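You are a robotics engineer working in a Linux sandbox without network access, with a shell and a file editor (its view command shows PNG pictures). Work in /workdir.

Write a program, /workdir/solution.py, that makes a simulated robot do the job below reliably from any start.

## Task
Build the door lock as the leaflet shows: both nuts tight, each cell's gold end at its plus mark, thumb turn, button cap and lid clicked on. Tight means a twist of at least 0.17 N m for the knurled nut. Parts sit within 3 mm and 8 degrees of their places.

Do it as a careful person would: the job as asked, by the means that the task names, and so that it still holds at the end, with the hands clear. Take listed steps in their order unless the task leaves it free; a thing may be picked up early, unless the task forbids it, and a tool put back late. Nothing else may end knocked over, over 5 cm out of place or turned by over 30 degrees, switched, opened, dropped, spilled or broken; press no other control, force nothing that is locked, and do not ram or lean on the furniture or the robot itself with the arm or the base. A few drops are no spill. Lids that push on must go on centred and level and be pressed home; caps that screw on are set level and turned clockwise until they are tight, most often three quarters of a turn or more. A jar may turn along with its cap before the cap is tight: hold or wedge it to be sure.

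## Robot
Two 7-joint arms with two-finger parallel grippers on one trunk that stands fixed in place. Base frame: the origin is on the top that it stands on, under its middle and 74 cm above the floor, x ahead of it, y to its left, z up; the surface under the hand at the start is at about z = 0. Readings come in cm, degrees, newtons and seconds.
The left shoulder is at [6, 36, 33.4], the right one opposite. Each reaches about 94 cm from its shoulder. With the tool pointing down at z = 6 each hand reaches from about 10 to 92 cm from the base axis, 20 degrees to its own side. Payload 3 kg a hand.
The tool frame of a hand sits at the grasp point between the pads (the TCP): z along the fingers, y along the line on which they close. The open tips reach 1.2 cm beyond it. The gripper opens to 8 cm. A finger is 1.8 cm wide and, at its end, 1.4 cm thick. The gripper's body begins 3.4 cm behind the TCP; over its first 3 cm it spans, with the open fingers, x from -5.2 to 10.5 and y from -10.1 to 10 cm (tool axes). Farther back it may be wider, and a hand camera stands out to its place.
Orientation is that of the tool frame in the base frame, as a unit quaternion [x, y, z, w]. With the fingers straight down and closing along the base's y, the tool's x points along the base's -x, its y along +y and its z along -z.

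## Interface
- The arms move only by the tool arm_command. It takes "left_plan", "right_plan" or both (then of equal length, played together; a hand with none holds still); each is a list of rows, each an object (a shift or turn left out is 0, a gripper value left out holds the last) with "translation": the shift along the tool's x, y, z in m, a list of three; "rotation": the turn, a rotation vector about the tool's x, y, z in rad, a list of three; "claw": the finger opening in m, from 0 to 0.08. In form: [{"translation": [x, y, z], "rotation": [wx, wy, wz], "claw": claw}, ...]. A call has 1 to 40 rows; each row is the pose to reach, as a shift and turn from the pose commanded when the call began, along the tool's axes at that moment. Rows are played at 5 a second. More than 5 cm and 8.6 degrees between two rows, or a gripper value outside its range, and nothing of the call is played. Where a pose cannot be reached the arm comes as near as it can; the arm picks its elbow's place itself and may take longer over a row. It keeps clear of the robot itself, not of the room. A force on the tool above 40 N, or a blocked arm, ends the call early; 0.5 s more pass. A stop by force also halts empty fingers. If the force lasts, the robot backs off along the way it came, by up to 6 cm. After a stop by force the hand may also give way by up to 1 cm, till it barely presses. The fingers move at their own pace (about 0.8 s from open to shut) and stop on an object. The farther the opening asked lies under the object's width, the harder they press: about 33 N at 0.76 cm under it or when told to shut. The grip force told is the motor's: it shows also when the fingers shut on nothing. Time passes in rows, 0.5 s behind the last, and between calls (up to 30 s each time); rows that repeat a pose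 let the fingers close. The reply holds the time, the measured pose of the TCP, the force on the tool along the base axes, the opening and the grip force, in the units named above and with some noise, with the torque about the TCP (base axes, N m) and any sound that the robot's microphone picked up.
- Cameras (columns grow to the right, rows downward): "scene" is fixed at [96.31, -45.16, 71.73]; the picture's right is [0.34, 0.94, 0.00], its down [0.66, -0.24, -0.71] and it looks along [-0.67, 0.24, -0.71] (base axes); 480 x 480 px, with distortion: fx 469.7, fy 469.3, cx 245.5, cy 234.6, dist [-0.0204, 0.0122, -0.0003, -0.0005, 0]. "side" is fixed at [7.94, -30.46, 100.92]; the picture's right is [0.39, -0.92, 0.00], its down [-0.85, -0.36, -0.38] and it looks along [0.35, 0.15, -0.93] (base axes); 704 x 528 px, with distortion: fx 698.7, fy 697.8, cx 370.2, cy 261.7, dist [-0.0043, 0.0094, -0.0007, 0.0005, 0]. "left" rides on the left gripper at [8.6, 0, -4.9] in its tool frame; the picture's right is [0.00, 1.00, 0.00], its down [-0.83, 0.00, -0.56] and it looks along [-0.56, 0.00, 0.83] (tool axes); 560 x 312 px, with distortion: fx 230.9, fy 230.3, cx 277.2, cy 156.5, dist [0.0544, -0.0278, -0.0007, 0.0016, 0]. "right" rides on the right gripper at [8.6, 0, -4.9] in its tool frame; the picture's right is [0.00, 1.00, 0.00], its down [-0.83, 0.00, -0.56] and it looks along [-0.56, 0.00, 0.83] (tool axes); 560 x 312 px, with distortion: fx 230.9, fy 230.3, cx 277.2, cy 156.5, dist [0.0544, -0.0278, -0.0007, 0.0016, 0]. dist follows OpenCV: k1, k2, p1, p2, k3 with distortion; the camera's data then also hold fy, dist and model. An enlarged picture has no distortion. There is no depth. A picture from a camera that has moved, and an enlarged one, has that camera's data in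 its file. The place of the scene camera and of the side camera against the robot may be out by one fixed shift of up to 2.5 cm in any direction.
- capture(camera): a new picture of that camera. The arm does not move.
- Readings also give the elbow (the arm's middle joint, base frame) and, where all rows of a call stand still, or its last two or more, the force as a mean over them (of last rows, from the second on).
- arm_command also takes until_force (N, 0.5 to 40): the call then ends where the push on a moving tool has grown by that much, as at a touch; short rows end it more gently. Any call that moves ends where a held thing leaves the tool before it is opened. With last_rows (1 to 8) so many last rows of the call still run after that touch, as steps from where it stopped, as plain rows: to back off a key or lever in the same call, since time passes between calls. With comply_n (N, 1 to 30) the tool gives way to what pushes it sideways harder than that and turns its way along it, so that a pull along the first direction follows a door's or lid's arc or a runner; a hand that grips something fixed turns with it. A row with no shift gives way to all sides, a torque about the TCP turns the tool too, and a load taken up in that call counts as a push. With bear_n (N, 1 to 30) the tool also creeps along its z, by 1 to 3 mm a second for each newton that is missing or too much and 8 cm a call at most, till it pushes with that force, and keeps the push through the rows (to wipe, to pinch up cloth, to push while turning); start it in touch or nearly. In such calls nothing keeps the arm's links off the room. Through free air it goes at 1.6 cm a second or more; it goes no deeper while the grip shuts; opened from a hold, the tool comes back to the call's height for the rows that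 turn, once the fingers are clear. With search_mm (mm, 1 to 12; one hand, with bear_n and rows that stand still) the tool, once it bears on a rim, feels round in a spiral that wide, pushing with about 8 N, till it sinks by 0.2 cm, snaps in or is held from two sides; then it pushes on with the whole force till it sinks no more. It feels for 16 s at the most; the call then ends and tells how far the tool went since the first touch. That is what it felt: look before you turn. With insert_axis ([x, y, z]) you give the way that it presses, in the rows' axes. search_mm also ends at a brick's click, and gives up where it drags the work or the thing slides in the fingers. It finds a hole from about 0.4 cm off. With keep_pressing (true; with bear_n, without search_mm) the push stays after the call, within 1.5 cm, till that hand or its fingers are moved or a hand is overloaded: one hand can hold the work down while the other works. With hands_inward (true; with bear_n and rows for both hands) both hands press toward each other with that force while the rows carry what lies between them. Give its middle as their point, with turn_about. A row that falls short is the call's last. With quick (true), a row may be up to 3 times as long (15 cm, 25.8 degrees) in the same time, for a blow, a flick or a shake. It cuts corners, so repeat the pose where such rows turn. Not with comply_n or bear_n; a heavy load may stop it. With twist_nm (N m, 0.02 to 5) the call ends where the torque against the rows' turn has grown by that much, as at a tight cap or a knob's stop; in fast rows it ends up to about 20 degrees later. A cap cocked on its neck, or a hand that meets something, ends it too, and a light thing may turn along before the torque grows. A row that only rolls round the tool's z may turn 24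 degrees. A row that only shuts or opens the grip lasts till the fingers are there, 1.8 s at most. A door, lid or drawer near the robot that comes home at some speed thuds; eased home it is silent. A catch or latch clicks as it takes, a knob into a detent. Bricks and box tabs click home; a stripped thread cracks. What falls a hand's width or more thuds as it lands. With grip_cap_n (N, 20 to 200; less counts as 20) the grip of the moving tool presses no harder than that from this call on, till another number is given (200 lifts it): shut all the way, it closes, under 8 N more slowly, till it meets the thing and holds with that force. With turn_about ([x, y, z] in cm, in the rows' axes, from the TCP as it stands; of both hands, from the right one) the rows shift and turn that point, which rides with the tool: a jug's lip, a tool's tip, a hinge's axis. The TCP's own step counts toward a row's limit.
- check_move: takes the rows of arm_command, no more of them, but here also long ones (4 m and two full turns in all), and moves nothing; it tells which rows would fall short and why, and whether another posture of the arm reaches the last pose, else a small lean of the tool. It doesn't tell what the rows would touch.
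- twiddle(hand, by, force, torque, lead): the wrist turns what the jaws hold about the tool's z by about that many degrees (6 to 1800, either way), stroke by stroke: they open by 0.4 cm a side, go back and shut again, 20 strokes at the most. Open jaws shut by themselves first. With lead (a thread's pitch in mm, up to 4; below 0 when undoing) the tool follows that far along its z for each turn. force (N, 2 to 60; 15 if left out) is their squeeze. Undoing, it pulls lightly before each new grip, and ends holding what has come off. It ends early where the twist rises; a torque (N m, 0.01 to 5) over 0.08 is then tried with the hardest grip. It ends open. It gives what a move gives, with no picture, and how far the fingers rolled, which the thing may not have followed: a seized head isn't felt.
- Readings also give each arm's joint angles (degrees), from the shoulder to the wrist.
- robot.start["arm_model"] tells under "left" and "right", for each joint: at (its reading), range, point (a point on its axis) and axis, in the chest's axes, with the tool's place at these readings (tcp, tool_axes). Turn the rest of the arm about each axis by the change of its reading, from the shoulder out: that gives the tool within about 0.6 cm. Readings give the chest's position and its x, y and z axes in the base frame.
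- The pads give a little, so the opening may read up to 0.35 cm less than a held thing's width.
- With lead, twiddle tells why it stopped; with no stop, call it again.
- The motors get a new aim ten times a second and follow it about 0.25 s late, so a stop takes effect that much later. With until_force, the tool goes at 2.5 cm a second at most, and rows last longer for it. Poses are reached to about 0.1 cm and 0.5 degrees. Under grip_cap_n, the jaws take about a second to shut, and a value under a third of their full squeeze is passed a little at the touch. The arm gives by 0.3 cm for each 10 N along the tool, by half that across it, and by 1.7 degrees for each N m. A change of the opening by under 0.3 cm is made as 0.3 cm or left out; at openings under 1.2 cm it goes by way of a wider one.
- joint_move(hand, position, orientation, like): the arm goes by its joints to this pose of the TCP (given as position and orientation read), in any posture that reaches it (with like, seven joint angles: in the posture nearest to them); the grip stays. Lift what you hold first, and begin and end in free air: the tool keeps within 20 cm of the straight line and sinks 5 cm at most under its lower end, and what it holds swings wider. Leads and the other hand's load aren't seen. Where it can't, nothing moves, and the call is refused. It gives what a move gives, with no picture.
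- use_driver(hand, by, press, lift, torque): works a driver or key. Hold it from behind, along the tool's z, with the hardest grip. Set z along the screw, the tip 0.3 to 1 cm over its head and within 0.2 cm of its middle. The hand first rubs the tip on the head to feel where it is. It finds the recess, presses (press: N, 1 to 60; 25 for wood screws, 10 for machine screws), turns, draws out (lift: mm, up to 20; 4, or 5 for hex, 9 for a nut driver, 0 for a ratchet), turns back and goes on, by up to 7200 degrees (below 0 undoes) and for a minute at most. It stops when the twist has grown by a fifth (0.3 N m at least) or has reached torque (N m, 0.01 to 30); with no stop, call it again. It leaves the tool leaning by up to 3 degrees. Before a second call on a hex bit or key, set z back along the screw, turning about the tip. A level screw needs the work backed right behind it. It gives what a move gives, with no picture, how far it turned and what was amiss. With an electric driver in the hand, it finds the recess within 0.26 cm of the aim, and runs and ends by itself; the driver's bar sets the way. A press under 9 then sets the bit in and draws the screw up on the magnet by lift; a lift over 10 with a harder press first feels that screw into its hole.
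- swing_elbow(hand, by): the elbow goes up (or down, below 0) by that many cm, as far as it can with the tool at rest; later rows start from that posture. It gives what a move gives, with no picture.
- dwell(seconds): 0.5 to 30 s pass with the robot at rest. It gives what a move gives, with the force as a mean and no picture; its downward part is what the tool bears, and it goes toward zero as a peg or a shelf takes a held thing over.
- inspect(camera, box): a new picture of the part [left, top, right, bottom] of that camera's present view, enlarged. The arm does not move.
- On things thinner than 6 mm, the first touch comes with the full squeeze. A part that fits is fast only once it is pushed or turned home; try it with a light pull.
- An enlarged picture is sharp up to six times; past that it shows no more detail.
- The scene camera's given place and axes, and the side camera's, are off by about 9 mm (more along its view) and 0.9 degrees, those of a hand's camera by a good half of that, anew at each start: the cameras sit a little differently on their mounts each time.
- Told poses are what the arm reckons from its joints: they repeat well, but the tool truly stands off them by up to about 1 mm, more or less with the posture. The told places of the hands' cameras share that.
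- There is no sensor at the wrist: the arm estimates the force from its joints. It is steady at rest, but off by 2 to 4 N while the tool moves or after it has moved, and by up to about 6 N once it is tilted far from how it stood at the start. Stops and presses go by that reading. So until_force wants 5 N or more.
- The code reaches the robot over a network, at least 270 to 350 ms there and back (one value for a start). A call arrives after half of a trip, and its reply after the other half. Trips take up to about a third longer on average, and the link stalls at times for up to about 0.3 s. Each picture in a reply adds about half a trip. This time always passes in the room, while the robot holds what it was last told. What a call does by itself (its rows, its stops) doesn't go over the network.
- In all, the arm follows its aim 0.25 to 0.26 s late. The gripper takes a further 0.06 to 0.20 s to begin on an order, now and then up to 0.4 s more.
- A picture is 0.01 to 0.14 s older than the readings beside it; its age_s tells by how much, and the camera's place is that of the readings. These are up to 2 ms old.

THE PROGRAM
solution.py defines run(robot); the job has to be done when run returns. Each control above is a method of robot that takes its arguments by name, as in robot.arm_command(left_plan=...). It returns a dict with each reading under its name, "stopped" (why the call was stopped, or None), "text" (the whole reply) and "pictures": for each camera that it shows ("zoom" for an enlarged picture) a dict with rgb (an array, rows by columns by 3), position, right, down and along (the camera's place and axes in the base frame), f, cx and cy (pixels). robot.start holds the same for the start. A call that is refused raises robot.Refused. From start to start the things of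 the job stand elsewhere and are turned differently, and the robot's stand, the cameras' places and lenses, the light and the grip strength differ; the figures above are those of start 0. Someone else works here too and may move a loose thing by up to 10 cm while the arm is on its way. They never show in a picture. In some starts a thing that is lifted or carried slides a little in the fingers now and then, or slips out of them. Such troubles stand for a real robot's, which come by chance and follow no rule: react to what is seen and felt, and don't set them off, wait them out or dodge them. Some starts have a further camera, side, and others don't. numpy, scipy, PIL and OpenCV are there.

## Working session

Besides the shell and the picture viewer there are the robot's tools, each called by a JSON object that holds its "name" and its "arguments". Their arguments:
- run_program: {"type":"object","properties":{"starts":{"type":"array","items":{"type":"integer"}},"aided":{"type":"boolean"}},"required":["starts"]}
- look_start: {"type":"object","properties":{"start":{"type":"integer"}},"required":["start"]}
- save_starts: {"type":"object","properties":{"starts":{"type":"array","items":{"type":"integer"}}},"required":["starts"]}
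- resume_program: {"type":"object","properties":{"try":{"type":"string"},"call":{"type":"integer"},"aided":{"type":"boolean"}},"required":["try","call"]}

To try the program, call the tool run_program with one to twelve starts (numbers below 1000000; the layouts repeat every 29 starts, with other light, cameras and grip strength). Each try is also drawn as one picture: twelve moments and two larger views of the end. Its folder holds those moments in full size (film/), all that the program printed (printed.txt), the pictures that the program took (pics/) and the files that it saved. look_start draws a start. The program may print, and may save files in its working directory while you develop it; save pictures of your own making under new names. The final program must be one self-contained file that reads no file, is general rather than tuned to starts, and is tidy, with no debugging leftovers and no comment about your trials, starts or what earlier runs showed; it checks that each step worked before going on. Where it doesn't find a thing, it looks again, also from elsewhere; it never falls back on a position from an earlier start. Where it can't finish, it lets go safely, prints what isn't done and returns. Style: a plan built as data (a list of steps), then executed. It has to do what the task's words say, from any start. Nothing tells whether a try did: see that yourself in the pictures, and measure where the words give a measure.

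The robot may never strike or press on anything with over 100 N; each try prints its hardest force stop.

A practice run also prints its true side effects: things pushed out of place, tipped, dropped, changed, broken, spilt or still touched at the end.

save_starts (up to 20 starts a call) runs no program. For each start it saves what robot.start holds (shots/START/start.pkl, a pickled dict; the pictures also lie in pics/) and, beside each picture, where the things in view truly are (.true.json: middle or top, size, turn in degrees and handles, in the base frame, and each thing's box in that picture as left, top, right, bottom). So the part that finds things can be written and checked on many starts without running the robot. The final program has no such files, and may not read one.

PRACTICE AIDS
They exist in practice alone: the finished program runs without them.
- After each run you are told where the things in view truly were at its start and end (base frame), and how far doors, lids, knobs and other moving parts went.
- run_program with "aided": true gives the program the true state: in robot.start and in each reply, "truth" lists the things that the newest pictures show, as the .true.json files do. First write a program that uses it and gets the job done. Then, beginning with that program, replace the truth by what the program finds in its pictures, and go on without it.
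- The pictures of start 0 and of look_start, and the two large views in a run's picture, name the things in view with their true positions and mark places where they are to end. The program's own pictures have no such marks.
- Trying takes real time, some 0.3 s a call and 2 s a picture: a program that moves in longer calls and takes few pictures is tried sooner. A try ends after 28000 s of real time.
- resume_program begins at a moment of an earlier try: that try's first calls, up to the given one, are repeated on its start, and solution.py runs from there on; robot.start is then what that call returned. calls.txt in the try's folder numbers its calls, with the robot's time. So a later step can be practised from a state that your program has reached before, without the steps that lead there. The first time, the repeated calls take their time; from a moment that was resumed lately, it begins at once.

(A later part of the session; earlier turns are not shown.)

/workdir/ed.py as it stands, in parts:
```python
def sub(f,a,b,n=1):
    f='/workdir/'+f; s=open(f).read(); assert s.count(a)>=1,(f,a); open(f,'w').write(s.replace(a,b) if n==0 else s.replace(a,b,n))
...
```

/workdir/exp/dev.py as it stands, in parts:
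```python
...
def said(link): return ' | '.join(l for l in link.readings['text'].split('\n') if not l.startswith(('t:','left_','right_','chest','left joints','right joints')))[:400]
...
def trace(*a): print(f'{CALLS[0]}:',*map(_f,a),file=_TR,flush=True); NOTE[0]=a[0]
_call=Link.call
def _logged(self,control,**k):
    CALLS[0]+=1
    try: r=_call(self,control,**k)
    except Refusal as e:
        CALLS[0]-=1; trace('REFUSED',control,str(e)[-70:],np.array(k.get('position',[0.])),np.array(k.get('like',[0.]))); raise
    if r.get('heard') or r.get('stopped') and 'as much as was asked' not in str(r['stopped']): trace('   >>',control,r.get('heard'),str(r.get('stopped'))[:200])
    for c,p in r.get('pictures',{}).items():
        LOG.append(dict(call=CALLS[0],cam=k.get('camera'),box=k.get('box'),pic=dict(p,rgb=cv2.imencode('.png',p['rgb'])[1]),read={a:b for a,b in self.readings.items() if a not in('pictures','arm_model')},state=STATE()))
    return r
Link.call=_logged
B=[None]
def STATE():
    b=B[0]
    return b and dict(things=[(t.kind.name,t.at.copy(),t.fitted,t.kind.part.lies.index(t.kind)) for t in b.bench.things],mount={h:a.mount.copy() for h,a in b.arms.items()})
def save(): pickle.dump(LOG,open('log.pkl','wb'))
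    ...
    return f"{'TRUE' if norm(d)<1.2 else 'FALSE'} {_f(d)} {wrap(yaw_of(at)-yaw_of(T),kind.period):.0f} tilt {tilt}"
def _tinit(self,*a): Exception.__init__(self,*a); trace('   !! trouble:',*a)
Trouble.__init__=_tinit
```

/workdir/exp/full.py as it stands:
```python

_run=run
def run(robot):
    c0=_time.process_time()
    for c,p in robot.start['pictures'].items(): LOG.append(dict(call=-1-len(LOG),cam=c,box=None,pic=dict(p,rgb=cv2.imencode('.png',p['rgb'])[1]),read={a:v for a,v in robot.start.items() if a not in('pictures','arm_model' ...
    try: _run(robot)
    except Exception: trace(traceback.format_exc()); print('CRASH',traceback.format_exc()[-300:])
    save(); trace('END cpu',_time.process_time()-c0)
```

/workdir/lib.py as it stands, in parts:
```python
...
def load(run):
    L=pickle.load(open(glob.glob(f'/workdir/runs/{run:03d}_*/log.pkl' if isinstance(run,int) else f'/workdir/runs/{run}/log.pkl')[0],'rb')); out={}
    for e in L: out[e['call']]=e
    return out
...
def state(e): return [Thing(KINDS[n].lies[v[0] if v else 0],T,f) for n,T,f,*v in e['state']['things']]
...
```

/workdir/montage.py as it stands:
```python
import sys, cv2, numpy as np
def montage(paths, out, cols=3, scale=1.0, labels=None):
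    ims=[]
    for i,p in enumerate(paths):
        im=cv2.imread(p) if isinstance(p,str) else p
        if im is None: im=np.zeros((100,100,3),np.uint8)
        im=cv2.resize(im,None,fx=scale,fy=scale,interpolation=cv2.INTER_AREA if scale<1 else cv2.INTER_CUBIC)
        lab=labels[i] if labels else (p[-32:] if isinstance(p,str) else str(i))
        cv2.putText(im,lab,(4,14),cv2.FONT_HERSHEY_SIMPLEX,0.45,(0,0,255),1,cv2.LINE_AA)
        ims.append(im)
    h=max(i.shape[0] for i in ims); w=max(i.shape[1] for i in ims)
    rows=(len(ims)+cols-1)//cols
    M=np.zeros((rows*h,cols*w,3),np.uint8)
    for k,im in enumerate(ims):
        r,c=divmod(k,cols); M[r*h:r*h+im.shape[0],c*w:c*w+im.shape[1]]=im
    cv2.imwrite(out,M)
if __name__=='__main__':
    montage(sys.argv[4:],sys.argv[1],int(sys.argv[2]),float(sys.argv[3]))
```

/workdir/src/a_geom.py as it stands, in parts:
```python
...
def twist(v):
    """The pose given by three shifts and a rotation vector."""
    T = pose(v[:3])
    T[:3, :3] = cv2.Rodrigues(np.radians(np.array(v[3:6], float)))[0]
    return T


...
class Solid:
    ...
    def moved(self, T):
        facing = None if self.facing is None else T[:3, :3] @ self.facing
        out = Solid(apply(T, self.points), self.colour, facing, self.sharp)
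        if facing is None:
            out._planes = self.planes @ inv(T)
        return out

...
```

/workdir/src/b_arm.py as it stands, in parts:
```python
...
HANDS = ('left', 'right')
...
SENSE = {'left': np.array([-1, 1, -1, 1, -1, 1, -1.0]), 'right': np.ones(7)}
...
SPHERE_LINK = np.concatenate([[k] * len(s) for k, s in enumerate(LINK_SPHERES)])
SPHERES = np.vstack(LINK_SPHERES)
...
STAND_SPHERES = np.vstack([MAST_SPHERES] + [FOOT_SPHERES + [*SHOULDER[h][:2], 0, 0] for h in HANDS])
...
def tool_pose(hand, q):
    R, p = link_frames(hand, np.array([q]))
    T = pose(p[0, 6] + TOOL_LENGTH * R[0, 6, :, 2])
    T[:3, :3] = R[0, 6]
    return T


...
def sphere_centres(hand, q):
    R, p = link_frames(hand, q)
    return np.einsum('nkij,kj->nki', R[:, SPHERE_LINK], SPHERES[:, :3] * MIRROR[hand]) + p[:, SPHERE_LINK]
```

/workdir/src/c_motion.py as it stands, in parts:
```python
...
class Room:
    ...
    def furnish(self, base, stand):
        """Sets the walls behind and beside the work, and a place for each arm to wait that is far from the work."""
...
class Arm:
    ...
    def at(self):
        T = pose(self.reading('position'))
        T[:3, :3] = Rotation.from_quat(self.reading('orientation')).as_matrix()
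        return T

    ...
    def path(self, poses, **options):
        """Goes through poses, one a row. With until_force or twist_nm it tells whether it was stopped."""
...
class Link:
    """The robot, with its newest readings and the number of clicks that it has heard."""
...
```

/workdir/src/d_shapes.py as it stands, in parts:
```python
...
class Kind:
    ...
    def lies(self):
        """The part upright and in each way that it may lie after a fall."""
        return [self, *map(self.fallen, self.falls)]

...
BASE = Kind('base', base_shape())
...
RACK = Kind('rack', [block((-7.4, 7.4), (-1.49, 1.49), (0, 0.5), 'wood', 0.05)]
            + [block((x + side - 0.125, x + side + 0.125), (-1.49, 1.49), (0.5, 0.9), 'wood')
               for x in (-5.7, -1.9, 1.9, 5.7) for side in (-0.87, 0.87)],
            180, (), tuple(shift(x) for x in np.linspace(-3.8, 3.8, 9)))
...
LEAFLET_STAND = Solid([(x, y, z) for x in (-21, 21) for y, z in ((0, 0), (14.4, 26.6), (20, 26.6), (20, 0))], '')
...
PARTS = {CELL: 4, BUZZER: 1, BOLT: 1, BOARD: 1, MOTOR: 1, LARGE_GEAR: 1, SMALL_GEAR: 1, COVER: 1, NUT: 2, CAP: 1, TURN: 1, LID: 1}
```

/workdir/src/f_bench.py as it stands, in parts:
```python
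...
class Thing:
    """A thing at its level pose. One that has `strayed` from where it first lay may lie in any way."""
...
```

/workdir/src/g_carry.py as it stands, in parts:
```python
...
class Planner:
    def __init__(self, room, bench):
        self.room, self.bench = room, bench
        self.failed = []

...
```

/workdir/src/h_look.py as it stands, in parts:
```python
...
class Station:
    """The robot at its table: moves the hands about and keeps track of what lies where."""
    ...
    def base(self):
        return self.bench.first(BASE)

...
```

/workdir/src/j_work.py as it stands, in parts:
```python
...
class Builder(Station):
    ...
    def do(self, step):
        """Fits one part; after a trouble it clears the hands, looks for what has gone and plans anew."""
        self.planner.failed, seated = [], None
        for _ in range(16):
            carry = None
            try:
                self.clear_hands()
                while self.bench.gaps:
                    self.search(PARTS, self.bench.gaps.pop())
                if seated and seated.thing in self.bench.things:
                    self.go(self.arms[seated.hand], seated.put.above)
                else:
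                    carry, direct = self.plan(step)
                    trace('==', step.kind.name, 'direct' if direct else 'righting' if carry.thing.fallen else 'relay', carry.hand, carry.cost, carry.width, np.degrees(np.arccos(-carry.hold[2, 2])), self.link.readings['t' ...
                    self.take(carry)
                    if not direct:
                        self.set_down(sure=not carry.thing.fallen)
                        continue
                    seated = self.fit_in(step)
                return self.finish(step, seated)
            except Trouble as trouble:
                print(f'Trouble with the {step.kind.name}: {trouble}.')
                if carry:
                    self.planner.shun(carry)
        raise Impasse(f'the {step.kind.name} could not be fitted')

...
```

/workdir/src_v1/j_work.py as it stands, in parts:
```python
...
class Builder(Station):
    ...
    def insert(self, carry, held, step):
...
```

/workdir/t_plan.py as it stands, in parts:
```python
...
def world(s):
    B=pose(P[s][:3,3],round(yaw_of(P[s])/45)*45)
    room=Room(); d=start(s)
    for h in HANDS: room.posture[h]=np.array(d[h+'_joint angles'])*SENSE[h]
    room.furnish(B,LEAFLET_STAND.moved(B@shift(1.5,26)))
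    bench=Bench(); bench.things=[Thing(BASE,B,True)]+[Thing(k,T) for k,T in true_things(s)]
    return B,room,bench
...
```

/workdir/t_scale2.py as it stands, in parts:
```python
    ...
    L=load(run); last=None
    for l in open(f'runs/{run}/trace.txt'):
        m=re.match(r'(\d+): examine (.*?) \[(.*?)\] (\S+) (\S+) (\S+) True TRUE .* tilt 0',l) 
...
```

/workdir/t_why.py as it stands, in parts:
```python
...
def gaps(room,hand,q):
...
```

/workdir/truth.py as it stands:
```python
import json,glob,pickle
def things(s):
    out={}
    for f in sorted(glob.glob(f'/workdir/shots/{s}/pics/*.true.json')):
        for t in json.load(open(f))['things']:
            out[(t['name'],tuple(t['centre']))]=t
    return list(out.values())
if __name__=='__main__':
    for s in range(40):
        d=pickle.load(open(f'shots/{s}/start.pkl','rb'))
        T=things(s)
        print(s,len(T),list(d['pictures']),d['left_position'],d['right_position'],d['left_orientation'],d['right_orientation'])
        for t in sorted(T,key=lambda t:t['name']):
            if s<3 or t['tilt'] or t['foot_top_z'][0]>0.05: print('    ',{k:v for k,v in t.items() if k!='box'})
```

```bash
cd /workdir && cat > t_x.py <<'E'
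from lib import *
L=load('025_start1')
for c in (212,214,220,221,232):
    e=L[c]; r=e['read']; print(c,r['left_position'],r['left_orientation'],r['left_gripper_width'],r['left_joint angles'])
print(L[232]['read']['text'][:1500])
print([k for k in L[232]['read']])
E
python t_x.py; grep -n -B3 -A3 "left the tool" runs/025_start19/trace.txt | cut -c1-260 | head -60; cat runs/025_start1/printed.txt | head -30 | cut -c1-200
```

```text
212 [39.47, -33.07, 12.42] [0.014, 1.0, 0.002, 0.0] 3.21 [57.3, 55.3, 10.9, 64.7, -10.3, 61.1, 67.0]
214 [39.54, -33.01, 4.29] [0.024, 1.0, 0.002, 0.0] 3.21 [57.9, 63.5, 10.0, 62.1, -11.0, 55.5, 66.0]
220 [34.76, -30.61, 5.06] [0.382, 0.924, 0.002, -0.001] 1.27 [53.9, 54.3, 16.6, 79.8, -18.1, 48.7, 31.1]
221 [34.76, -30.61, 5.06] [0.382, 0.924, 0.002, -0.001] 1.27 [53.9, 54.3, 16.6, 79.8, -18.1, 48.7, 31.1]
232 [34.68, -30.57, 13.97] [0.383, 0.924, 0.0, 0.0] 1.92 [52.8, 45.3, 18.2, 82.0, -15.6, 55.2, 29.8]
2.65 times; it has an f, cx and cy of its own
['stopped', 'text', 't', 'left_position', 'left_orientation', 'left_force', 'left_ft_torque', 'left_gripper_width', 'left_grip_force', 'left_joint angles', 'left_elbow', 'right_position', 'right_orientation', 'right_force', 'right_ft_torque', 'right_gripper_width', 'right_grip_force', 'right_joint angles', 'right_elbow', 'chest position', 'chest axes', 'truth', 'taken', 'left_mean force', 'right_mean force', "right joints allow a turn about the tool's z of", '2.62 times; it has an f, cx and cy of its own', '2.46 times; it has an f, cx and cy of its own', '1.55 times; it has an f, cx and cy of its own', '1.29 times; it has an f, cx and cy of its own', '2.16 times; it has an f, cx and cy of its own', '3.99 times; it has an f, cx and cy of its own', '3.82 times; it has an f, cx and cy of its own',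 '4.04 times; it has an f, cx and cy of its own', '4.02 times; it has an f, cx and cy of its own', '4.06 times; it has an f, cx and cy of its own', "left joints allow a turn about the tool's z of", '2.41 times; it has an f, cx and cy of its own', '1.74 times; it has an f, cx and cy of its own', '4.05 times; it has an f, cx and cy of its own', '3.62 times; it has an f, cx and cy of its own', '3.90 times; it has an f, cx and cy of its own', '1.93 times; it has an f, cx and cy of its own', '4.03 times; it has an f, cx and cy of its own', '1.88 times; it has an f, cx and cy of its own', '4.01 times; it has an f, cx and cy of its own', '3.10 times; it has an f, cx and cy of its own', 'stopped in row 9 (left hand)', 'stopped in row 21 (left hand)', 'stopped in row 24 (left hand)', '2.12 times; it has an f, cx and cy of its own', '4.00 times; it has an f, cx and cy of its own', '2.77 times; it has an f, cx and cy of its own', '2.11 times; it has an f, cx and cy of its own', '2.90 times; it has an f, cx and cy of its own', '2.63 times; it has an f, cx and cy of its own', '2.23 times; it has an f, cx and cy of its own', 'stopped in row 25 (left hand)', '2.70 times; it has an f, cx and cy of its own', 'stopped in row 12 (left hand)', 'stopped in row 26 (left hand)', 'stopped in row 8 (left hand)', 'stops so far', 'stopped in row 2 (left hand)', '2.65 times; it has an f, cx and cy of its own']
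215-346: host [-0.01 -0.06 -0.08 0.01 0.01 0.05] 0.87
216-347: over seat [-0.02 -0.02 -0.02 -0.12 -0.12 -0.23] [-0.70 0.10 2.50]
217-348: down False [0.01 -0.02 -0.04] [0.70 -1.60 3.70] TRUE [-0.07 0.03 -0.13] 0 tilt 0
218:350:    >> arm_command None stopped in row 3 (left hand): the held thing left the tool; the commanded pose is now the measured one
219-350:    !! trouble: the left hand did not get where it was sent
220-354: seated [0.04 -0.01 -0.08 0.99 0.85 -0.35] 0.94 1.00 1.00 TRUE [-0.12 0.06 -0.05] -1 tilt 0
221-354: == bolt relay right 10.56 6.40 0.00 624.00
222-362: examine bolt [60.42 -17.64 0.00] -32.83 0 ['0:0.84/1.01'] TRUE [-0.08 0.02 -0.05] 0 tilt 0
223-364: near [0.03 -0.04 -0.00 -0.00 -0.00 -0.33] 0.81 TRUE [-0.07 -0.03 -0.05] -0 tilt 0
224-366: grip [0.02 0.02 -0.03 0.10 0.05 0.21] 6.36 6.40 [33.20]
225:367:    >> arm_command None stopped in row 5 (right hand): the held thing left the tool; the commanded pose is now the measured one
226-367:    !! trouble: the right hand did not get where it was sent
227-370:    !! trouble: it has slipped
228-372: set down [-0.01 -0.00 -0.11] [2.60 1.70 1.90]
--
373-766: examine nut [47.68 -40.33 0.00] 46.71 0 ['0:0.93/1.12'] TRUE [-0.11 -0.03 0.00] 5 tilt 0
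374-768: near [-0.09 -0.01 -0.00 0.00 0.00 0.54] 0.99 TRUE [-0.16 -0.10 -0.00] 5 tilt 0
375-770: grip [-0.07 -0.01 -0.01 0.05 -0.11 -0.20] 1.96 2.40 [32.90]
376:772:    >> joint_move thud stopped (right hand): the held thing left the tool; the commanded pose is now the measured one
377-772:    !! trouble: the right arm was stopped on its way
378-772: DROPPED nut [46.36 -32.26 12.68] [([31.2, -15.6, 5.0], 0), ([46.8, -33.2, 0.1], 0)]
379-775: station right [30.00 0.00 0.70] 1433.30
Trouble with the cell: it is not under the hand.
Trouble with the cell: the hand met something.
Trouble with the buzzer: the left hand did not get where it was sent.
Trouble with the buzzer: the left hand did not get where it was sent.
Trouble with the bolt: the left hand did not get where it was sent.
Trouble with the cover: the right hand did not get where it was sent.
Trouble with the nut: it is not in its seat.
Trouble with the nut: it does not lie as it did.
Trouble with the nut: it does not lie as it did.
Trouble with the nut: it does not lie as it did.
Trouble with the nut: it does not lie as it did.
Trouble with the nut: it does not lie as it did.
Trouble with the nut: it does not lie as it did.
Trouble with the nut: joint_move was refused: it found no way there; nothing moved.
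Trouble with the nut: it does not lie as it did.
Trouble with the nut: it does not lie as it did.
The lock is built.
```

```bash
cd /workdir && cp solution.py /tmp/solution_dev_025.py && cat > solution.py <<'E'
import numpy as np
def show(tag,r):
    print(tag, r['t'], r['left_position'], r['left_force'], r['left_gripper_width'], r['left_grip_force'], r.get('stopped'), r.get('heard'))
    for t in r.get('truth',[]):
        if 'buzzer' in t['name']: print('   ',t['centre'],t.get('tilt'))
def run(robot):
    show('start',robot.start)
    r=robot.arm_command(left_plan=[{'claw':0.019}]); show('open',r); print(r['text'][:900])
    r=robot.dwell(seconds=0.5); show('dwell',r)
    r=robot.inspect(camera='left',box=[200,80,360,240]); show('pic',r)
    for k in range(4):
        r=robot.arm_command(left_plan=[{'translation':[0,0,-0.002*j]} for j in (1,2)],until_force=10); show('up',r)
    r=robot.inspect(camera='left',box=[200,80,360,240]); show('pic',r)
E
```

```text
(no output)
```

{"name": "resume_program", "arguments": {"try": "025_start1", "call": 225, "aided": true}}

```text
start 1: the program crashed; ended at 389 s after 3 calls; force stops 0; side effects: none; picture: runs/026_start1/film.png
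truly, at the start (base frame, cm): dead bolt middle [31.1, -42.2, 0.7], turned -89.0 degrees; round buzzer middle [39.6, -33.0, 0.7], turned 2.0 degrees; worm motor middle [27.3, 12.5, 0.9], turned 42.0 degrees; large gear middle [20.4, 3.7, 0.8], turned 124.0 degrees; small gear middle [39.6, -9.5, 0.8], turned 177.0 degrees; circuit board middle [38.7, 2.7, 0.8], turned 80.0 degrees; lock cover middle [54.1, -60.4, 2.3], turned 11.0 degrees; teal cell middle [28.4, -3.9, 0.7], turned 77.0 degrees; teal cell middle [37.2, -4.5, 0.7], turned -136.0 degrees; teal cell middle [51.6, -13.3, 0.7], turned 99.0 degrees; teal cell middle [44.5, -17.8, 1.2], turned -90.0 degrees; knurled nut middle [33.0, -50.2, 0.7], turned 138.0 degrees; knurled nut middle [26.9, -62.4, 0.7], turned 78.0 degrees; thumb turn middle [40.0, -55.2, 1.1], turned -4.0 degrees; red button cap middle [43.9, -36.3, 0.6], turned 168.0 degrees; battery lid middle [47.0, -28.1, 1.6], turned -129.0 degrees
truly, at the end (base frame, cm): dead bolt middle [31.1, -42.2, 0.7], turned -89.0 degrees; round buzzer middle [34.8, -30.6, 2.3], turned -40.0 degrees; worm motor middle [27.3, 12.5, 0.9], turned 42.0 degrees; large gear middle [20.4, 3.7, 0.8], turned 124.0 degrees; small gear middle [39.6, -9.5, 0.8], turned 177.0 degrees; circuit board middle [38.7, 2.7, 0.8], turned 80.0 degrees; lock cover middle [54.1, -60.4, 2.3], turned 11.0 degrees; teal cell middle [30.6, -16.7, 2.3], turned 90.0 degrees; teal cell middle [30.6, -20.3, 2.3], turned 90.0 degrees; teal cell middle [30.6, -18.5, 2.3], turned -90.0 degrees; teal cell middle [30.6, -14.8, 2.3], turned -90.0 degrees; knurled nut middle [33.0, -50.2, 0.7], turned 138.0 degrees; knurled nut middle [26.9, -62.4, 0.7], turned 78.0 degrees; thumb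 turn middle [40.0, -55.2, 1.1], turned -4.0 degrees; red button cap middle [43.9, -36.3, 0.6], turned 168.0 degrees; battery lid middle [47.0, -28.1, 1.6], turned -129.0 degrees
start 384.6 [34.72, -30.51, 3.39] [-1.0, 0.8, 3.7] 1.27 41.0 None None
    [34.8, -30.6, 2.3] 2
open 386.3 [34.7, -30.56, 3.23] [0.3, -1.1, -0.8] 2.02 21.4 None None
    [34.8, -30.6, 2.3] 0
t: 386.3
left_position: [34.7, -30.56, 3.23]
left_orientation: [0.386, 0.922, -0.006, 0.019]
left_force: [0.3, -1.1, -0.8]
left_mean force: [-0.06, -0.62, 1.05]
left_ft_torque: [-0.06, 0.01, 0.07]
left_gripper_width: 2.02
left_grip_force: 21.4
left_joint angles: [54.5, 55.1, 15.4, 81.8, -19.6, 43.7, 32.1]
left_elbow: [21.92, 9.91, 45.02]
right_position: [-21.68, -63.66, 49.09]
right_orientation: [0.923, 0.384, 0.001, -0.001]
right_force: [-0.5, -0.6, -1.6]
right_mean force: [-0.42, -0.58, -1.61]
right_ft_torque: [-0.1, 0.11, -0.04]
right_gripper_width: 6.99
right_grip_force: 0.1
right_joint angles: [-130.0, -30.0, -3.7, 124.8, -1.9, 85.2, 1.7]
right_elbow: [11.2, -28.99, 64.91]
left joints allow a turn about the tool's z of: [260.0, -120.0]
chest position: [-0.02, -0.0, 33.39]
chest axes: [[1.0, 0.0, 0.0], [0.0, 1.0, 0.0], [0.0, 0.0, 1.0]]
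dwell 387.7 [34.7, -30.56, 3.23] [0.3, -1.2, -0.8] 2.02 20.8 None None
    [34.8, -30.6, 2.3] 0
Traceback (most recent call last):
  File "solution.py", line 10, in run
    r=robot.inspect(camera='left',box=[200,80,360,240]); show('pic',r)
                                                         ~~~~^^^^^^^^^
  File "solution.py", line 3, in show
    print(tag, r['t'], r['left_position'], r['left_force'], r['left_gripper_width'], r['left_grip_force'], r.get('stopped'), r.get('heard'))
               ~^^^^^
KeyError: 't'
```

```bash
cd /workdir && grep -nE '^(2[3-6][0-9]):' runs/025_start9/trace.txt | cut -c1-220 | head -40; sed -n 246,256p runs/025_start9/calls.txt; grep -E "leaflet|calibrated" runs/025_start9/trace.txt | cut -c1-200; cat t_plan.py t_why.py build.py
```

```text
141:236: in hand [0.03 0.03 -0.03 -0.01 -0.04 -0.83] 0.73 [0.02 0.02 -0.02 -0.14 -0.13 -0.80] 0.71 1.94
142:238: set down [0.03 -0.06 -0.01] [1.00 1.20 0.70]
143:240: == bolt direct left 17.71 2.00 0.00 388.60
144:244: examine bolt [31.49 2.19 0.00] -90.07 0 ['0:0.81/0.97'] TRUE [0.01 0.09 -0.05] 1 tilt 0
145:246: near [-0.01 -0.03 -0.04 0.00 -0.01 -0.05] 0.92 TRUE [-0.02 0.11 -0.09] 0 tilt 0
146:248: grip [0.01 0.00 0.00 0.00 0.01 0.11] 1.97 2.00 [30.70]
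147:252:    !! trouble: the left hand did not get where it was sent
148:256: in hand [-0.15 -0.00 0.01 0.00 0.01 0.01] 0.80 [-0.11 0.00 -0.01 0.04 0.19 -0.05] 0.79 1.97
149:258: set down [-0.00 0.02 -0.05] [1.10 2.10 -0.40]
150:261: station left [-27.00 6.00 0.70] 426.80
151:262:   hit bolt 0.00 0.99
152:263: examine bolt [31.40 2.24 0.00] -1.43 0 ['0:0.74/0.84', '90:0.66/0.63', '90:0.46/0.41', '90:0.00/0.00'] TRUE [-0.08 0.03 -0.05] 0 tilt 0
153:263: == bolt direct left 18.65 2.00 0.00 426.80
154:267: examine bolt [31.42 2.23 0.00] 0.21 0 ['0:0.52/0.62', '90:0.53/0.39', '90:0.70/0.51', '90:0.00/0.00'] TRUE [-0.07 0.05 -0.05] -0 tilt 0
155:269: examine bolt [31.43 2.25 0.00] -0.27 0 ['0:0.84/1.00', '90:0.44/0.32', '90:0.00/0.00', '90:0.00/0.00'] TRUE [0.01 0.02 -0.05] -0 tilt 0
246 397.5 s inspect
247 399.7 s arm_command
248 401.1 s arm_command
249 403.0 s arm_command
250 404.7 s joint_move
251 406.4 s joint_move
252 407.6 s arm_command
253 408.7 s arm_command
254 410.6 s joint_move
255 412.4 s joint_move
256 412.8 s inspect
24: locate leaflet [([2.1, 0.1, 1.2], 0.69, 0.41), ([0.1, 0.4, 0.9], 0.38, 0.28)]
24: leaflet [2.05 26.07 0.00 0.00 0.00 1.21]
30: calibrated right [0.50 -0.24 0.04 0.11 0.08 0.35] [25.52 -18.71 0.00] -90.11 0.08 0.77 0.88 [0.75 -0.75 0.68 -0.75]
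53: calibrated left [0.17 -0.34 0.02 0.01 -0.27 0.11] [25.46 -18.80 -0.00] -90.07 -0.09 0.75 0.90 [0.75 -0.75 0.75 -0.75]
from lib import *
P=pickle.load(open('plates.pkl','rb'))
def world(s):
    B=pose(P[s][:3,3],round(yaw_of(P[s])/45)*45)
    room=Room(); d=start(s)
    for h in HANDS: room.posture[h]=np.array(d[h+'_joint angles'])*SENSE[h]
    room.furnish(B,LEAFLET_STAND.moved(B@shift(1.5,26)))
    bench=Bench(); bench.things=[Thing(BASE,B,True)]+[Thing(k,T) for k,T in true_things(s)]
    return B,room,bench
if __name__=='__main__':
  for s in map(int,sys.argv[1:]):
    t=time.time(); B,room,bench=world(s); pl=Planner(room,bench)
    print(s,B[:2,3].round(),yaw_of(B).round(),[tool_pose(h,q)[:3,3].round().tolist() for h,q in room.parked.items()],round(time.time()-t,1),end=': ')
    for st in leaflet_steps((1,-1,1,-1)):
        L=bench.loose(st.kind)
        if not L: print(st.kind.name,'?',end=', '); continue
        cs=[c for c in (pl.direct(t,B@st.seat@shift(z=st.stop)) for t in L) if c]
        if cs:
            c=min(cs,key=lambda c:c.cost); print(f'{st.kind.name[:5]} {c.hand[0]} {c.take.cost:.0f}+{c.put.cost:.0f}',end=', '); th=c.thing
        else:
            th=L[0]; t1=time.time(); c=pl.relay(th,B@st.seat@shift(z=st.stop))
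            print(st.kind.name.upper(),apply(inv(B),th.at[:3,3])[:2].round(),c and f'{c.hand[0]} {c.cost:.0f} w{c.width} lean{np.degrees(np.arccos(-c.hold[2,2])):.0f} {time.time()-t1:.0f}s',end=', ')
        th.at=B@st.seat; th.fitted=True
    print(round(time.time()-t,1))
from t_plan import *
def gaps(room,hand,q):
    c,r,l=sphere_centres(hand,q),SPHERES[:,3],SPHERE_LINK; i,j=SELF_PAIRS.T; o=l>=2; out={}
    g=norm(c[:,i]-c[:,j])-r[i]-r[j]; out['self01']=g[:,l[i]<2].min(1); out['self']=g[:,l[i]>=2].min(1)
    out['table']=(c[...,2]-r)[:,l<6].min(1)
    d=lambda S:(cdist(c[:,o].reshape(-1,3),S[:,:3])-S[:,3]).min(1).reshape(len(q),-1).__sub__(r[o]).min(1)
    n=len(MAST_SPHERES); out['mast']=d(STAND_SPHERES[:n]); out['feet']=d(STAND_SPHERES[n:])
    out['other']=d(np.c_[sphere_centres(OTHER[hand],room.parked[OTHER[hand]][None])[0],r])
    out['wall']=np.min([(c[:,o]@w[:3]+w[3]-r[o]).min(1) for w in room.walls],0)
    out['tall']=((c@room.tall[0].planes[:,:3].T+room.tall[0].planes[:,3]).max(-1)-r).min(1)
    out['lim']=limit_room(hand,q); return out
def report(room,hand,T,tag):
    q=postures(hand,T)
    if not len(q): return (-99,tag+' no IK')
    G=gaps(room,hand,q); need=dict(self01=2.7,self=-.5,table=4.5,mast=0,feet=2.7,other=3.2,wall=0,tall=0,lim=8.3)
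    M=np.array([(G[k]-v-.7)/(4 if k=='lim' else 1) for k,v in need.items()]); ok=(np.abs(q[:,2])<100)&(np.abs(q[:,4])<120)&(q[:,3]>35)
    b=(M.min(0)-20*~ok).argmax(); return (M.min(0)[b]-20*~ok[b],f"{tag} q{q[b].round().astype(int).tolist()} "+' '.join(f'{k}{G[k][b]:.1f}' for k,m in zip(need,M[:,b]) if m<0.5))
def why(s,name,seat=False,leans=(0,15,-15,25,-25,35,45),top=4):
    B,room,bench=world(s); pl=Planner(room,bench); k=KINDS[name]
    for st in leaflet_steps((1,-1,1,-1)):
        L=bench.loose(st.kind)
        if st.kind is k: break
        if L: L[0].at=B@st.seat; L[0].fitted=True
    th=Thing(k,B@st.seat) if seat else min(bench.loose(k),key=lambda t:t.xy[0])
    pts=bench.skin(th.xy,12,[th]); R=[]
    for h in HANDS:
      for gi,g in enumerate(k.grips):
        if seat and not g.fits: continue
        for lean in leans:
          for y0 in [y for y in g.yaws if y<k.period]:
            hold=holding(g,y0,lean,.45*np.sign(lean)*(not seat))
            if hold is None: continue
            for y in range(0,360,k.period):
                T=th.at@pose(yaw=y)@hold; hg=hand_gap(T,hand_boxes(g.width+.6,g.width),pts)
                if hg<.03: continue
                a=report(room,h,T,'low'); b=report(room,h,raised(T,k.lift+2*abs(T[2,0])),'high') if a[0]>-5 else (-99,'')
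                R.append((min(a[0],b[0]),f'{h} g{gi} lean{lean} yaw{yaw_of(T@POINTING_DOWN):.0f} | {a[1]} | {b[1]}'))
    print('##',s,name,th.xy.round(1),round(yaw_of(th.at)),'seat'*seat)
    for m,t in sorted(R,key=lambda r:-r[0])[:top]: print(f'  {m:.1f}',t)
if __name__=='__main__':
    why(9,'bolt',True); why(2,'buzzer'); why(3,'board'); why(9,'button cap'); why(15,'small gear'); why(19,'motor'); why(22,'large gear'); why(22,'bolt'); why(23,'cell'); why(11,'bolt')
"""build.py [extra files...]: solution.py = src/[a-z]_*.py (only those up to letter given by -u) + extra"""
import sys,glob
args=sys.argv[1:]; upto='z'
if args and args[0]=='-u': upto=args[1]; args=args[2:]
files=[f for f in sorted(glob.glob('/workdir/src/?_*.py')) if f.split('/')[-1][0]<=upto]+args
open('/workdir/solution.py','w').write(''.join(open(f).read() for f in files))
print(files)
```

```bash
cd /workdir && cat > mkresume.py <<'E'
"""mkresume.py run call [nsteps]: solution.py goes on from that call (hands free) of the run"""
from lib import *
import re,subprocess
run,call=sys.argv[1],int(sys.argv[2]); n=int(sys.argv[3]) if len(sys.argv)>3 else 99
L=load(run); e=L[max(c for c in L if c<=call)]; st=e['state']
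if 'leaflet' not in st:
    m=re.findall(r'\d+: leaflet \[(.*)\]',open(f'runs/{run}/trace.txt').read())[-1]; st['leaflet']=twist(np.array(m.split(),float))
    st['tall']=state(e)[0].at@st['leaflet']
S=dict(things=[(a,T.tolist(),f,v) for a,T,f,v in st['things']],mount={h:m.tolist() for h,m in st['mount'].items()},tall=np.array(st['tall']).tolist(),call=call,n=n)
open('exp/_state.py','w').write('\nS0='+repr(S)+'\n')
subprocess.run(['python','build.py','exp/dev.py','exp/_state.py','exp/resume.py','exp/full.py'])
print([(a,f) for a,T,f,v in st['things']])
E
cat > exp/resume.py <<'E'

def _survey(self):
    K={k.name:k for k in (BASE,RACK,*PARTS)}
    self.bench.things=[Thing(K[a].lies[v],np.array(T),f,v>0) for a,T,f,v in S0['things']]
    for h,m in S0['mount'].items(): self.arms[h].mount=np.array(m)
    self.room.furnish(self.base.at,LEAFLET_STAND.moved(np.array(S0['tall']))); self.surveyed=True
    return (1,-1,1,-1)
Station.survey=_survey
_steps=leaflet_steps
def leaflet_steps(ends):
    steps=_steps(ends); done=[a for a,T,f,v in S0['things'] if f][1:]
    return steps[len(done):][:S0['n']]
_run0=run
def run(robot):
    pics={h:robot.capture(camera=h)['pictures'][h] for h in HANDS}
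    robot.start=dict(robot.dwell(seconds=0.5),pictures=pics); CALLS[0]=S0['call']+3
    _run0(robot)
E
python - <<'E'
import sys; sys.path.insert(0,'/workdir')
from ed import *
sub('exp/dev.py',"mount={h:a.mount.copy() for h,a in b.arms.items()})","mount={h:a.mount.copy() for h,a in b.arms.items()},leaflet=1,tall=TALL[0])")
sub('exp/dev.py',"B=[None]\n","B=[None]; TALL=[None]\n_moved=LEAFLET_STAND.moved\ndef _mv(T): TALL[0]=T; return _moved(T)\nLEAFLET_STAND.moved=_mv\n")
sub('exp/dev.py',"def _tinit(self,*a): Exception.__init__(self,*a); trace('   !! trouble:',*a)","def _tinit(self,*a): Exception.__init__(self,*a); trace('   !! trouble:',*a,*([SAID[0]] if 'where it was sent' in a[0] or 'met something' in a[0] else []))")
sub('exp/dev.py',"    if r.get('heard') or","    SAID[0]=said(self)+' '+str({k:r.get(k) for h in HANDS if k0(k,h) for k in (h+'_position',h+'_force',h+'_joint angles')})\n    if r.get('heard') or")
sub('exp/dev.py',"_call=Link.call\n","_call=Link.call; SAID=['']\ndef k0(k,h): return h+'_plan' in k\n")
E
cat ed.py; python mkresume.py 025_start9 240 1
```

```text
def sub(f,a,b,n=1):
    f='/workdir/'+f; s=open(f).read(); assert s.count(a)>=1,(f,a); open(f,'w').write(s.replace(a,b) if n==0 else s.replace(a,b,n))
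def span(f,a,b,new):
    f='/workdir/'+f; s=open(f).read(); i=s.index(a); j=s.index(b,i) if b else len(s); open(f,'w').write(s[:i]+new+s[j:])
['/workdir/src/a_geom.py', '/workdir/src/b_arm.py', '/workdir/src/c_motion.py', '/workdir/src/d_shapes.py', '/workdir/src/e_vision.py', '/workdir/src/f_bench.py', '/workdir/src/g_carry.py', '/workdir/src/h_look.py', '/workdir/src/i_steps.py', '/workdir/src/j_work.py', 'exp/dev.py', 'exp/_state.py', 'exp/resume.py', 'exp/full.py']
[('base', True), ('lid', False), ('cell', True), ('cell', True), ('buzzer', True), ('bolt', False), ('cell', True), ('large gear', False), ('nut', False), ('nut', False), ('small gear', False), ('button cap', False), ('motor', False), ('board', False), ('cell', True), ('cover', False), ('thumb turn', False), ('rack', False)]
```

```bash
cd /workdir && python - <<'E'
from ed import *
sub('exp/dev.py',"{k:r.get(k) for h in HANDS if k0(k,h) for k in (h+'_position',h+'_force',h+'_joint angles')}","{n:r.get(n) for h in HANDS if h+'_plan' in k for n in (h+'_position',h+'_force',h+'_joint angles')}")
sub('exp/dev.py',"def k0(k,h): return h+'_plan' in k\n","")
sub('exp/dev.py',"[:400]","[:700]")
E
python mkresume.py 025_start9 240 1 >/dev/null && sed -i 's/for _ in range(16):/for _ in range(1):/' solution.py
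```

```text
(no output)
```

{"name": "resume_program", "arguments": {"try": "025_start9", "call": 240, "aided": true}}

```text
start 9: the program ran to its end; ended at 403 s after 10 calls; force stops 1, the hardest at 40 N; side effects: none; picture: runs/027_start9/film.png
truly, at the start (base frame, cm): dead bolt middle [27.5, -40.6, 0.7], turned -133.0 degrees; round buzzer middle [13.1, -20.5, 0.7], turned -55.0 degrees; worm motor middle [15.5, 9.2, 0.9], turned 116.0 degrees; large gear middle [23.9, 9.0, 0.8], turned -119.0 degrees; small gear middle [36.5, 10.5, 0.8], turned -128.0 degrees; circuit board middle [51.1, 11.7, 0.8], turned 135.0 degrees; lock cover middle [41.7, -58.7, 2.3], turned 71.0 degrees; teal cell middle [22.8, -3.9, 0.7], turned -77.0 degrees; teal cell middle [35.9, 1.5, 0.7], turned -13.0 degrees; teal cell middle [47.1, -5.0, 0.7], turned 18.0 degrees; teal cell middle [35.5, -12.7, 0.7], turned 118.0 degrees; knurled nut middle [19.7, -46.7, 0.7], turned -59.0 degrees; knurled nut middle [37.3, -40.8, 0.7], turned 101.0 degrees; thumb turn middle [46.7, -36.1, 1.1], turned -53.0 degrees; red button cap middle [19.6, -35.3, 0.6], turned 76.0 degrees; battery lid middle [40.2, -26.2, 1.6], turned -136.0 degrees
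truly, at the end (base frame, cm): dead bolt middle [31.5, 2.1, 0.7], turned -91.0 degrees; round buzzer middle [29.8, -25.6, 2.3], turned 32.0 degrees; worm motor middle [15.5, 9.2, 0.9], turned 116.0 degrees; large gear middle [23.9, 9.0, 0.8], turned -119.0 degrees; small gear middle [36.5, 10.5, 0.8], turned -128.0 degrees; circuit board middle [51.1, 11.7, 0.8], turned 135.0 degrees; lock cover middle [41.7, -58.7, 2.3], turned 71.0 degrees; teal cell middle [25.5, -13.4, 2.3], turned -90.0 degrees; teal cell middle [25.6, -9.9, 2.3], turned -90.0 degrees; teal cell middle [25.6, -11.6, 2.3], turned 90.0 degrees; teal cell middle [25.5, -15.2, 2.3], turned 90.0 degrees; knurled nut middle [19.7, -46.7, 0.7], turned -59.0 degrees; knurled nut middle [37.3, -40.8, 0.7], turned 101.0 degrees; thumb turn middle [46.7, -36.1, 1.1], turned -53.0 degrees; red button cap middle [19.6, -35.3, 0.6], turned 76.0 degrees; battery lid middle [40.2, -26.2, 1.6], turned -136.0 degrees
Trouble with the bolt: it does not lie as it did.
Stopped: the bolt could not be fitted.
Not done: bolt
```

```bash
cd /workdir && cat runs/027_start9/trace.txt | cut -c1-1000
```

```text
243: == bolt direct left 18.16 2.00 0.00 390.90
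247: examine bolt [31.46 5.31 11.51] -89.97 None ['0:0.25/0.06'] FALSE [-0.04 3.21 11.46] 1 tilt 0
247:    !! trouble: it does not lie as it did
250: END cpu 1.20
```

```bash
cd /workdir && python mkresume.py 025_start9 244 1 >/dev/null && sed -i 's/for _ in range(16):/for _ in range(1):/' solution.py
```

```text
(no output)
```

{"name": "resume_program", "arguments": {"try": "025_start9", "call": 244, "aided": true}}

```text
start 9: the program ran to its end; ended at 437 s after 26 calls; force stops 0; side effects: none; picture: runs/028_start9/film.png
truly, at the start (base frame, cm): dead bolt middle [27.5, -40.6, 0.7], turned -133.0 degrees; round buzzer middle [13.1, -20.5, 0.7], turned -55.0 degrees; worm motor middle [15.5, 9.2, 0.9], turned 116.0 degrees; large gear middle [23.9, 9.0, 0.8], turned -119.0 degrees; small gear middle [36.5, 10.5, 0.8], turned -128.0 degrees; circuit board middle [51.1, 11.7, 0.8], turned 135.0 degrees; lock cover middle [41.7, -58.7, 2.3], turned 71.0 degrees; teal cell middle [22.8, -3.9, 0.7], turned -77.0 degrees; teal cell middle [35.9, 1.5, 0.7], turned -13.0 degrees; teal cell middle [47.1, -5.0, 0.7], turned 18.0 degrees; teal cell middle [35.5, -12.7, 0.7], turned 118.0 degrees; knurled nut middle [19.7, -46.7, 0.7], turned -59.0 degrees; knurled nut middle [37.3, -40.8, 0.7], turned 101.0 degrees; thumb turn middle [46.7, -36.1, 1.1], turned -53.0 degrees; red button cap middle [19.6, -35.3, 0.6], turned 76.0 degrees; battery lid middle [40.2, -26.2, 1.6], turned -136.0 degrees
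truly, at the end (base frame, cm): dead bolt middle [31.5, 2.2, 0.7], turned 0.0 degrees; round buzzer middle [29.8, -25.6, 2.3], turned 32.0 degrees; worm motor middle [15.5, 9.2, 0.9], turned 116.0 degrees; large gear middle [23.9, 9.0, 0.8], turned -119.0 degrees; small gear middle [36.5, 10.5, 0.8], turned -128.0 degrees; circuit board middle [51.1, 11.7, 0.8], turned 135.0 degrees; lock cover middle [41.7, -58.7, 2.3], turned 71.0 degrees; teal cell middle [25.5, -13.4, 2.3], turned -90.0 degrees; teal cell middle [25.6, -9.9, 2.3], turned -90.0 degrees; teal cell middle [25.6, -11.6, 2.3], turned 90.0 degrees; teal cell middle [25.5, -15.2, 2.3], turned 90.0 degrees; knurled nut middle [19.7, -46.7, 0.7], turned -59.0 degrees; knurled nut middle [37.3, -40.8, 0.7], turned 101.0 degrees; thumb turn middle [46.7, -36.1, 1.1], turned -53.0 degrees; red button cap middle [19.6, -35.3, 0.6], turned 76.0 degrees; battery lid middle [40.2, -26.2, 1.6], turned -136.0 degrees
Trouble with the bolt: the left hand did not get where it was sent.
Stopped: the bolt could not be fitted.
Not done: bolt
```

```bash
cd /workdir && cat runs/028_start9/trace.txt | cut -c1-1000
```

```text
247: == bolt direct left 17.71 2.00 0.00 395.10
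252: examine bolt [31.49 2.19 0.00] -90.07 0 ['0:0.81/0.96'] TRUE [-0.02 0.07 -0.05] 0 tilt 0
254: near [-0.05 0.01 -0.04 0.00 -0.01 -0.03] 0.95 TRUE [-0.01 0.12 -0.09] 0 tilt 0
256: grip [-0.01 0.03 0.02 0.00 0.17 0.10] 1.97 2.00 [31.10]
260:    !! trouble: the left hand did not get where it was sent left hand out of reach, approached as far as the arm can: row 2 (row 2: the arm would meet the robot's body; short by 2.2 cm and 0.0 degrees) | stops so far: 1, the hardest at 40 N {'left_position': [23.07, -26.87, 10.39], 'left_force': [-0.4, 0.9, -1.5], 'left_joint angles': [76.7, 35.0, -2.1, 103.9, 1.9, 41.1, -16.6]}
264: in hand [-0.14 -0.00 0.01 -0.00 0.01 0.32] 0.78 [-0.10 -0.00 -0.02 -0.00 0.19 0.19] 0.76 1.97
266: set down [0.01 0.02 -0.04] [1.30 -0.70 -0.70]
270: END cpu 1.51
```

```bash
cd /workdir && cat > t_x.py <<'E'
from t_why import *
np.set_printoptions(precision=1,suppress=True,linewidth=200)
B,room,bench=world(9)
q=np.array([76.7, 35.0, -2.1, 103.9, 1.9, 41.1, -16.6])*SENSE['left']
print({k:round(v[0],1) for k,v in gaps(room,'left',q[None]).items()}); print(tool_pose('left',q)); print(room.parked)
c=sphere_centres('left',q[None])[0]; D=cdist(c,STAND_SPHERES[:,:3])-STAND_SPHERES[:,3]-SPHERES[:,3:]
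for k in np.argsort(D.min(1))[:6]: print(SPHERE_LINK[k],SPHERES[k],c[k],STAND_SPHERES[D[k].argmin()],round(D[k].min(),1))
L=load('028_start9'); e=L[max(L)]; print(e['read']['right_joint angles'],e['read']['right_position'],e['read']['right_elbow'])
E
python t_x.py; grep -h "robot's body" -r runs/*/trace.txt runs/*/printed.txt | cut -c1-250 | head; head -30 t_probe3.py
```

```text
{'self01': np.float64(32.3), 'self': np.float64(11.5), 'table': np.float64(10.6), 'mast': np.float64(10.4), 'feet': np.float64(5.8), 'other': np.float64(4.4), 'wall': np.float64(20.3), 'tall': np.float64(23.3), 'lim': np.float64(64.0)}
[[  0.    1.   -0.   23.1]
 [  1.   -0.   -0.  -26.9]
 [ -0.   -0.   -1.   10.4]
 [  0.    0.    0.    1. ]]
{'left': array([-15., -20.,   0.,  85.,   0., 115.,   0.]), 'right': array([-120.,  -20.,    0.,   85.,    0.,  115.,    0.])}
0 [  0.    0.  -17.    5.8] [ 6.  36.  16.4] [ 6.  36.  10.   5.9] -5.3
0 [  0.   -1.  -12.5   5.6] [ 7.  36.2 20.9] [ 6.  36.  10.   5.9] -0.6
0 [ 0.  -4.  -7.   5.6] [ 9.9 36.9 26.4] [ 6.  36.  10.   5.9] 5.4
6 [ 0.   7.7 14.4  3. ] [ 15.4 -26.8  16.7] [  6.  -36.   10.    5.9] 5.8
6 [ 0.   7.7 11.2  3. ] [ 15.4 -26.8  19.9] [  6.  -36.   10.    5.9] 7.5
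6 [ 0.   4.  14.   3.3] [ 19.1 -26.8  17.1] [  6.  -36.   10.    5.9] 8.3
[-120.1, -19.9, 0.1, 84.9, -0.1, 115.1, -0.2] [-12.55, -68.11, 68.88] [7.51, -33.4, 65.9]
260:    !! trouble: the left hand did not get where it was sent left hand out of reach, approached as far as the arm can: row 2 (row 2: the arm would meet the robot's body; short by 2.2 cm and 0.0 degrees) | stops so far: 1, the hardest at 40 N {'lef
left [4.7, -24.1, 1.4] 170 4 >> left hand would fall short: row 2, 3, 4 (row 2: the arm would meet the robot's body; short by 8.3 cm and 26.0 degrees; no clear posture reaches the last pose from here)
right [4.7, -24.1, 1.4] 0 3 >> right hand would fall short: row 1, 2, 3 (row 1: the arm would meet the robot's body; short by 3.9 cm and 0.0 degrees; no clear posture reaches the last pose from here)
right [4.7, -24.1, 1.4] 90 3 >> right hand would fall short: row 1, 2, 3 (row 1: the arm would meet the robot's body; short by 1.4 cm and 2.0 degrees; no clear posture reaches the last pose from here)
right [4.7, -24.1, 1.4] 170 4 >> right hand would fall short: row 2, 3, 4 (row 2: the arm would meet the robot's body; short by 10.8 cm and 36.0 degrees; no clear posture reaches the last pose from here)
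left [18.7, -31.4, 1.4] 90 3 >> left hand would fall short: row 2, 3 (row 2: the arm would meet the robot's body; short by 8.3 cm and 17.0 degrees; no clear posture reaches the last pose from here)
left [18.7, -31.4, 1.4] 170 4 >> left hand would fall short: row 2, 3, 4 (row 2: the arm would meet the robot's body; short by 6.3 cm and 24.0 degrees; no clear posture reaches the last pose from here; it does with the tool turned by [-17.0, 25.0, 0.
right [18.7, -31.4, 1.4] 0 3 >> right hand would fall short: row 2, 3 (row 2: the arm would meet the robot's body; short by 13.0 cm and 0.0 degrees; no clear posture reaches the last pose from here)
right [18.7, -31.4, 1.4] -90 3 >> right hand would fall short: row 2, 3 (row 2: the arm would meet the robot's body; short by 13.0 cm and 34.0 degrees; no clear posture reaches the last pose from here)
right [18.7, -31.4, 1.4] 170 4 >> right hand would fall short: row 2, 3, 4 (row 2: the arm would meet the robot's body; short by 0.4 cm and 2.0 degrees; no clear posture reaches the last pose from here; it does with the tool turned by [-17.0, 25.0, 0
from lib import *
rows=pickle.load(open('probe_rows.pkl','rb'))
np.set_printoptions(linewidth=200,suppress=True,precision=0)
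n=0
for h,Q,o,why in rows:
    if why.startswith('joint 4 ') and n<6: n+=1; print(h,Q[-1],why[:12],len(Q))
i,j=SELF_PAIRS.T; R=SPHERES[:,3]
ok=[];bad=[]
for h,Q,o,why in rows:
    c=sphere_centres(h,Q); d=norm(c[:,i]-c[:,j])-R[i]-R[j]
    far=(SPHERE_LINK[i]<=1)
    F=np.vstack([FOOT_SPHERES+[*SHOULDER[k][:2],0,0] for k in HANDS]+[np.c_[sphere_centres(OTHER[h],o[None])[0],R]])
    m=SPHERE_LINK>=2
    rest=(cdist(c[-1][m],F[:,:3])-F[:,3]-R[m,None]).min()
    mast=(cdist(c[-1][m],MAST_SPHERES[:,:3])-MAST_SPHERES[:,3]-R[m,None]).min()
    if 'body' in why and rest>5 and mast>1: print(h,len(Q),Q[-1],round(d[-1,far].min(),1),round(d[-1,~far].min(),1),round(rest,1),round(mast,1))
```

```bash
cd /workdir && cat >> t_x.py <<'E'
o=sphere_centres('right',room.parked['right'][None])[0]; D=cdist(c,o)-SPHERES[:,3]-SPHERES[:,3:]
for k in np.argsort(D.min(1))[:4]: j=D[k].argmin(); print(SPHERE_LINK[k],SPHERES[k],c[k],SPHERE_LINK[j],SPHERES[j],o[j],round(D[k].min(),1))
why(9,'bolt',True,(0,15,-15),8)
E
python t_x.py | tail -13 | cut -c1-220; cat t_probe2.py; python - <<'E'
import pickle,collections
rows=pickle.load(open('/workdir/probe_rows.pkl','rb')); print(len(rows),collections.Counter(r[3][:30] for r in rows).most_common(8))
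E
```

```text
6 [ 0.   7.7 14.4  3. ] [ 15.4 -26.8  16.7] 0 [  0.    0.  -17.    5.8] [  6.  -36.   16.4] 4.4
6 [ 0.   7.7 11.2  3. ] [ 15.4 -26.8  19.9] 0 [  0.    0.  -17.    5.8] [  6.  -36.   16.4] 4.8
5 [-8.8  0.  -4.   5. ] [ 23.1 -26.8  35.1] 1 [0.  4.  7.  5.6] [ 10.7 -35.9  40. ] 5.6
4 [0.  8.3 0.  5. ] [ 12.7 -20.8  31.1] 0 [ 0.  -3.   0.   5.8] [  3.4 -34.5  33.4] 6.0
## 9 bolt [ 23.3 -27.6] -90 seat
  0.7 left g0 lean0 yaw90 | low q[-40, 53, -39, 99, 45, 45, 169]  | high q[-42, 39, -36, 102, 30, 49, 177] 
  0.7 left g0 lean0 yaw-90 | low q[-56, 46, -20, 101, 23, 38, 1]  | high q[-42, 39, -36, 102, 30, 49, -3] 
  -2.8 left g0 lean15 yaw-90 | low q[-46, 60, -40, 83, 41, 68, -7] feet2.8 other3.1 | high q[-38, 66, -63, 75, 55, 88, -11] other1.1
  -2.8 left g0 lean-15 yaw90 | low q[-46, 60, -40, 83, 41, 68, 173] feet2.8 other3.1 | high q[-38, 66, -63, 75, 55, 88, 169] other1.1
  -5.1 left g1 lean-15 yaw-0 | low q[-87, 44, 11, 102, 14, 32, -91] feet1.7 other3.5 | high q[-114, 38, 38, 106, -11, 41, -75] feet3.2 other-1.2
  -5.1 left g1 lean15 yaw180 | low q[-71, 44, -7, 101, 34, 36, 77] other3.5 | high q[-114, 38, 38, 106, -11, 41, 105] other-1.2
  -21.0 right g0 lean0 yaw-90 | low q[62, 12, -11, 169, 119, 2, 23] lim4.6 | high q[-87, 11, 123, 163, 158, -24, -33] self012.4 lim6.3
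  -21.1 right g0 lean0 yaw90 | low q[62, 12, -11, 169, 119, 2, -157] lim4.6 | high q[-39, -11, 58, 163, -157, -25, 87] self012.3 lim6.9
from lib import *
import collections
rows=pickle.load(open('probe_rows.pkl','rb'))
out=collections.defaultdict(list)
for h,Q,o,why in rows:
    if 'meet' not in why: continue
    c=sphere_centres(h,Q[-1:])[0]; R=SPHERES[:,3]
    oc=sphere_centres(OTHER[h],o[None])[0]
    groups={'mast':MAST_SPHERES,'ownfoot':FOOT_SPHERES+[*SHOULDER[h][:2],0,0],'otherfoot':FOOT_SPHERES+[*SHOULDER[OTHER[h]][:2],0,0],'otherarm':np.c_[oc,R]}
    best=[]
    for g,F in groups.items():
        d=cdist(c,F[:,:3])-F[:,3]-R[:,None]; d[SPHERE_LINK<2]=99
        i,j=np.unravel_index(d.argmin(),d.shape); best.append((d[i,j],g,i,j))
    i,j=SELF_PAIRS.T; d=norm(c[i]-c[j])-R[i]-R[j]; k=d.argmin(); best.append((d[k],'self',j[k],i[k]))
    d,g,i,j=min(best)
    out[g,int(SPHERE_LINK[i]),tuple(SPHERES[i].round(1).tolist())].append((round(float(d),1),int(j)))
for k in sorted(out): print(k,' '.join(f'{d}/{j}' for d,j in sorted(out[k])))
305 [("the arm would meet the robot's", 220), ('ok', 22), ('the arm would meet the other a', 21), ('joint 4 at its end (1 is at th', 21), ('joint 2, 4 at its end (1 is at', 10), ('joint 4, 7 at its end (1 is at', 7), ('joint 4, 6 at its end (1 is at', 2), ('joint 3, 4 at its end (1 is at', 1)]
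```

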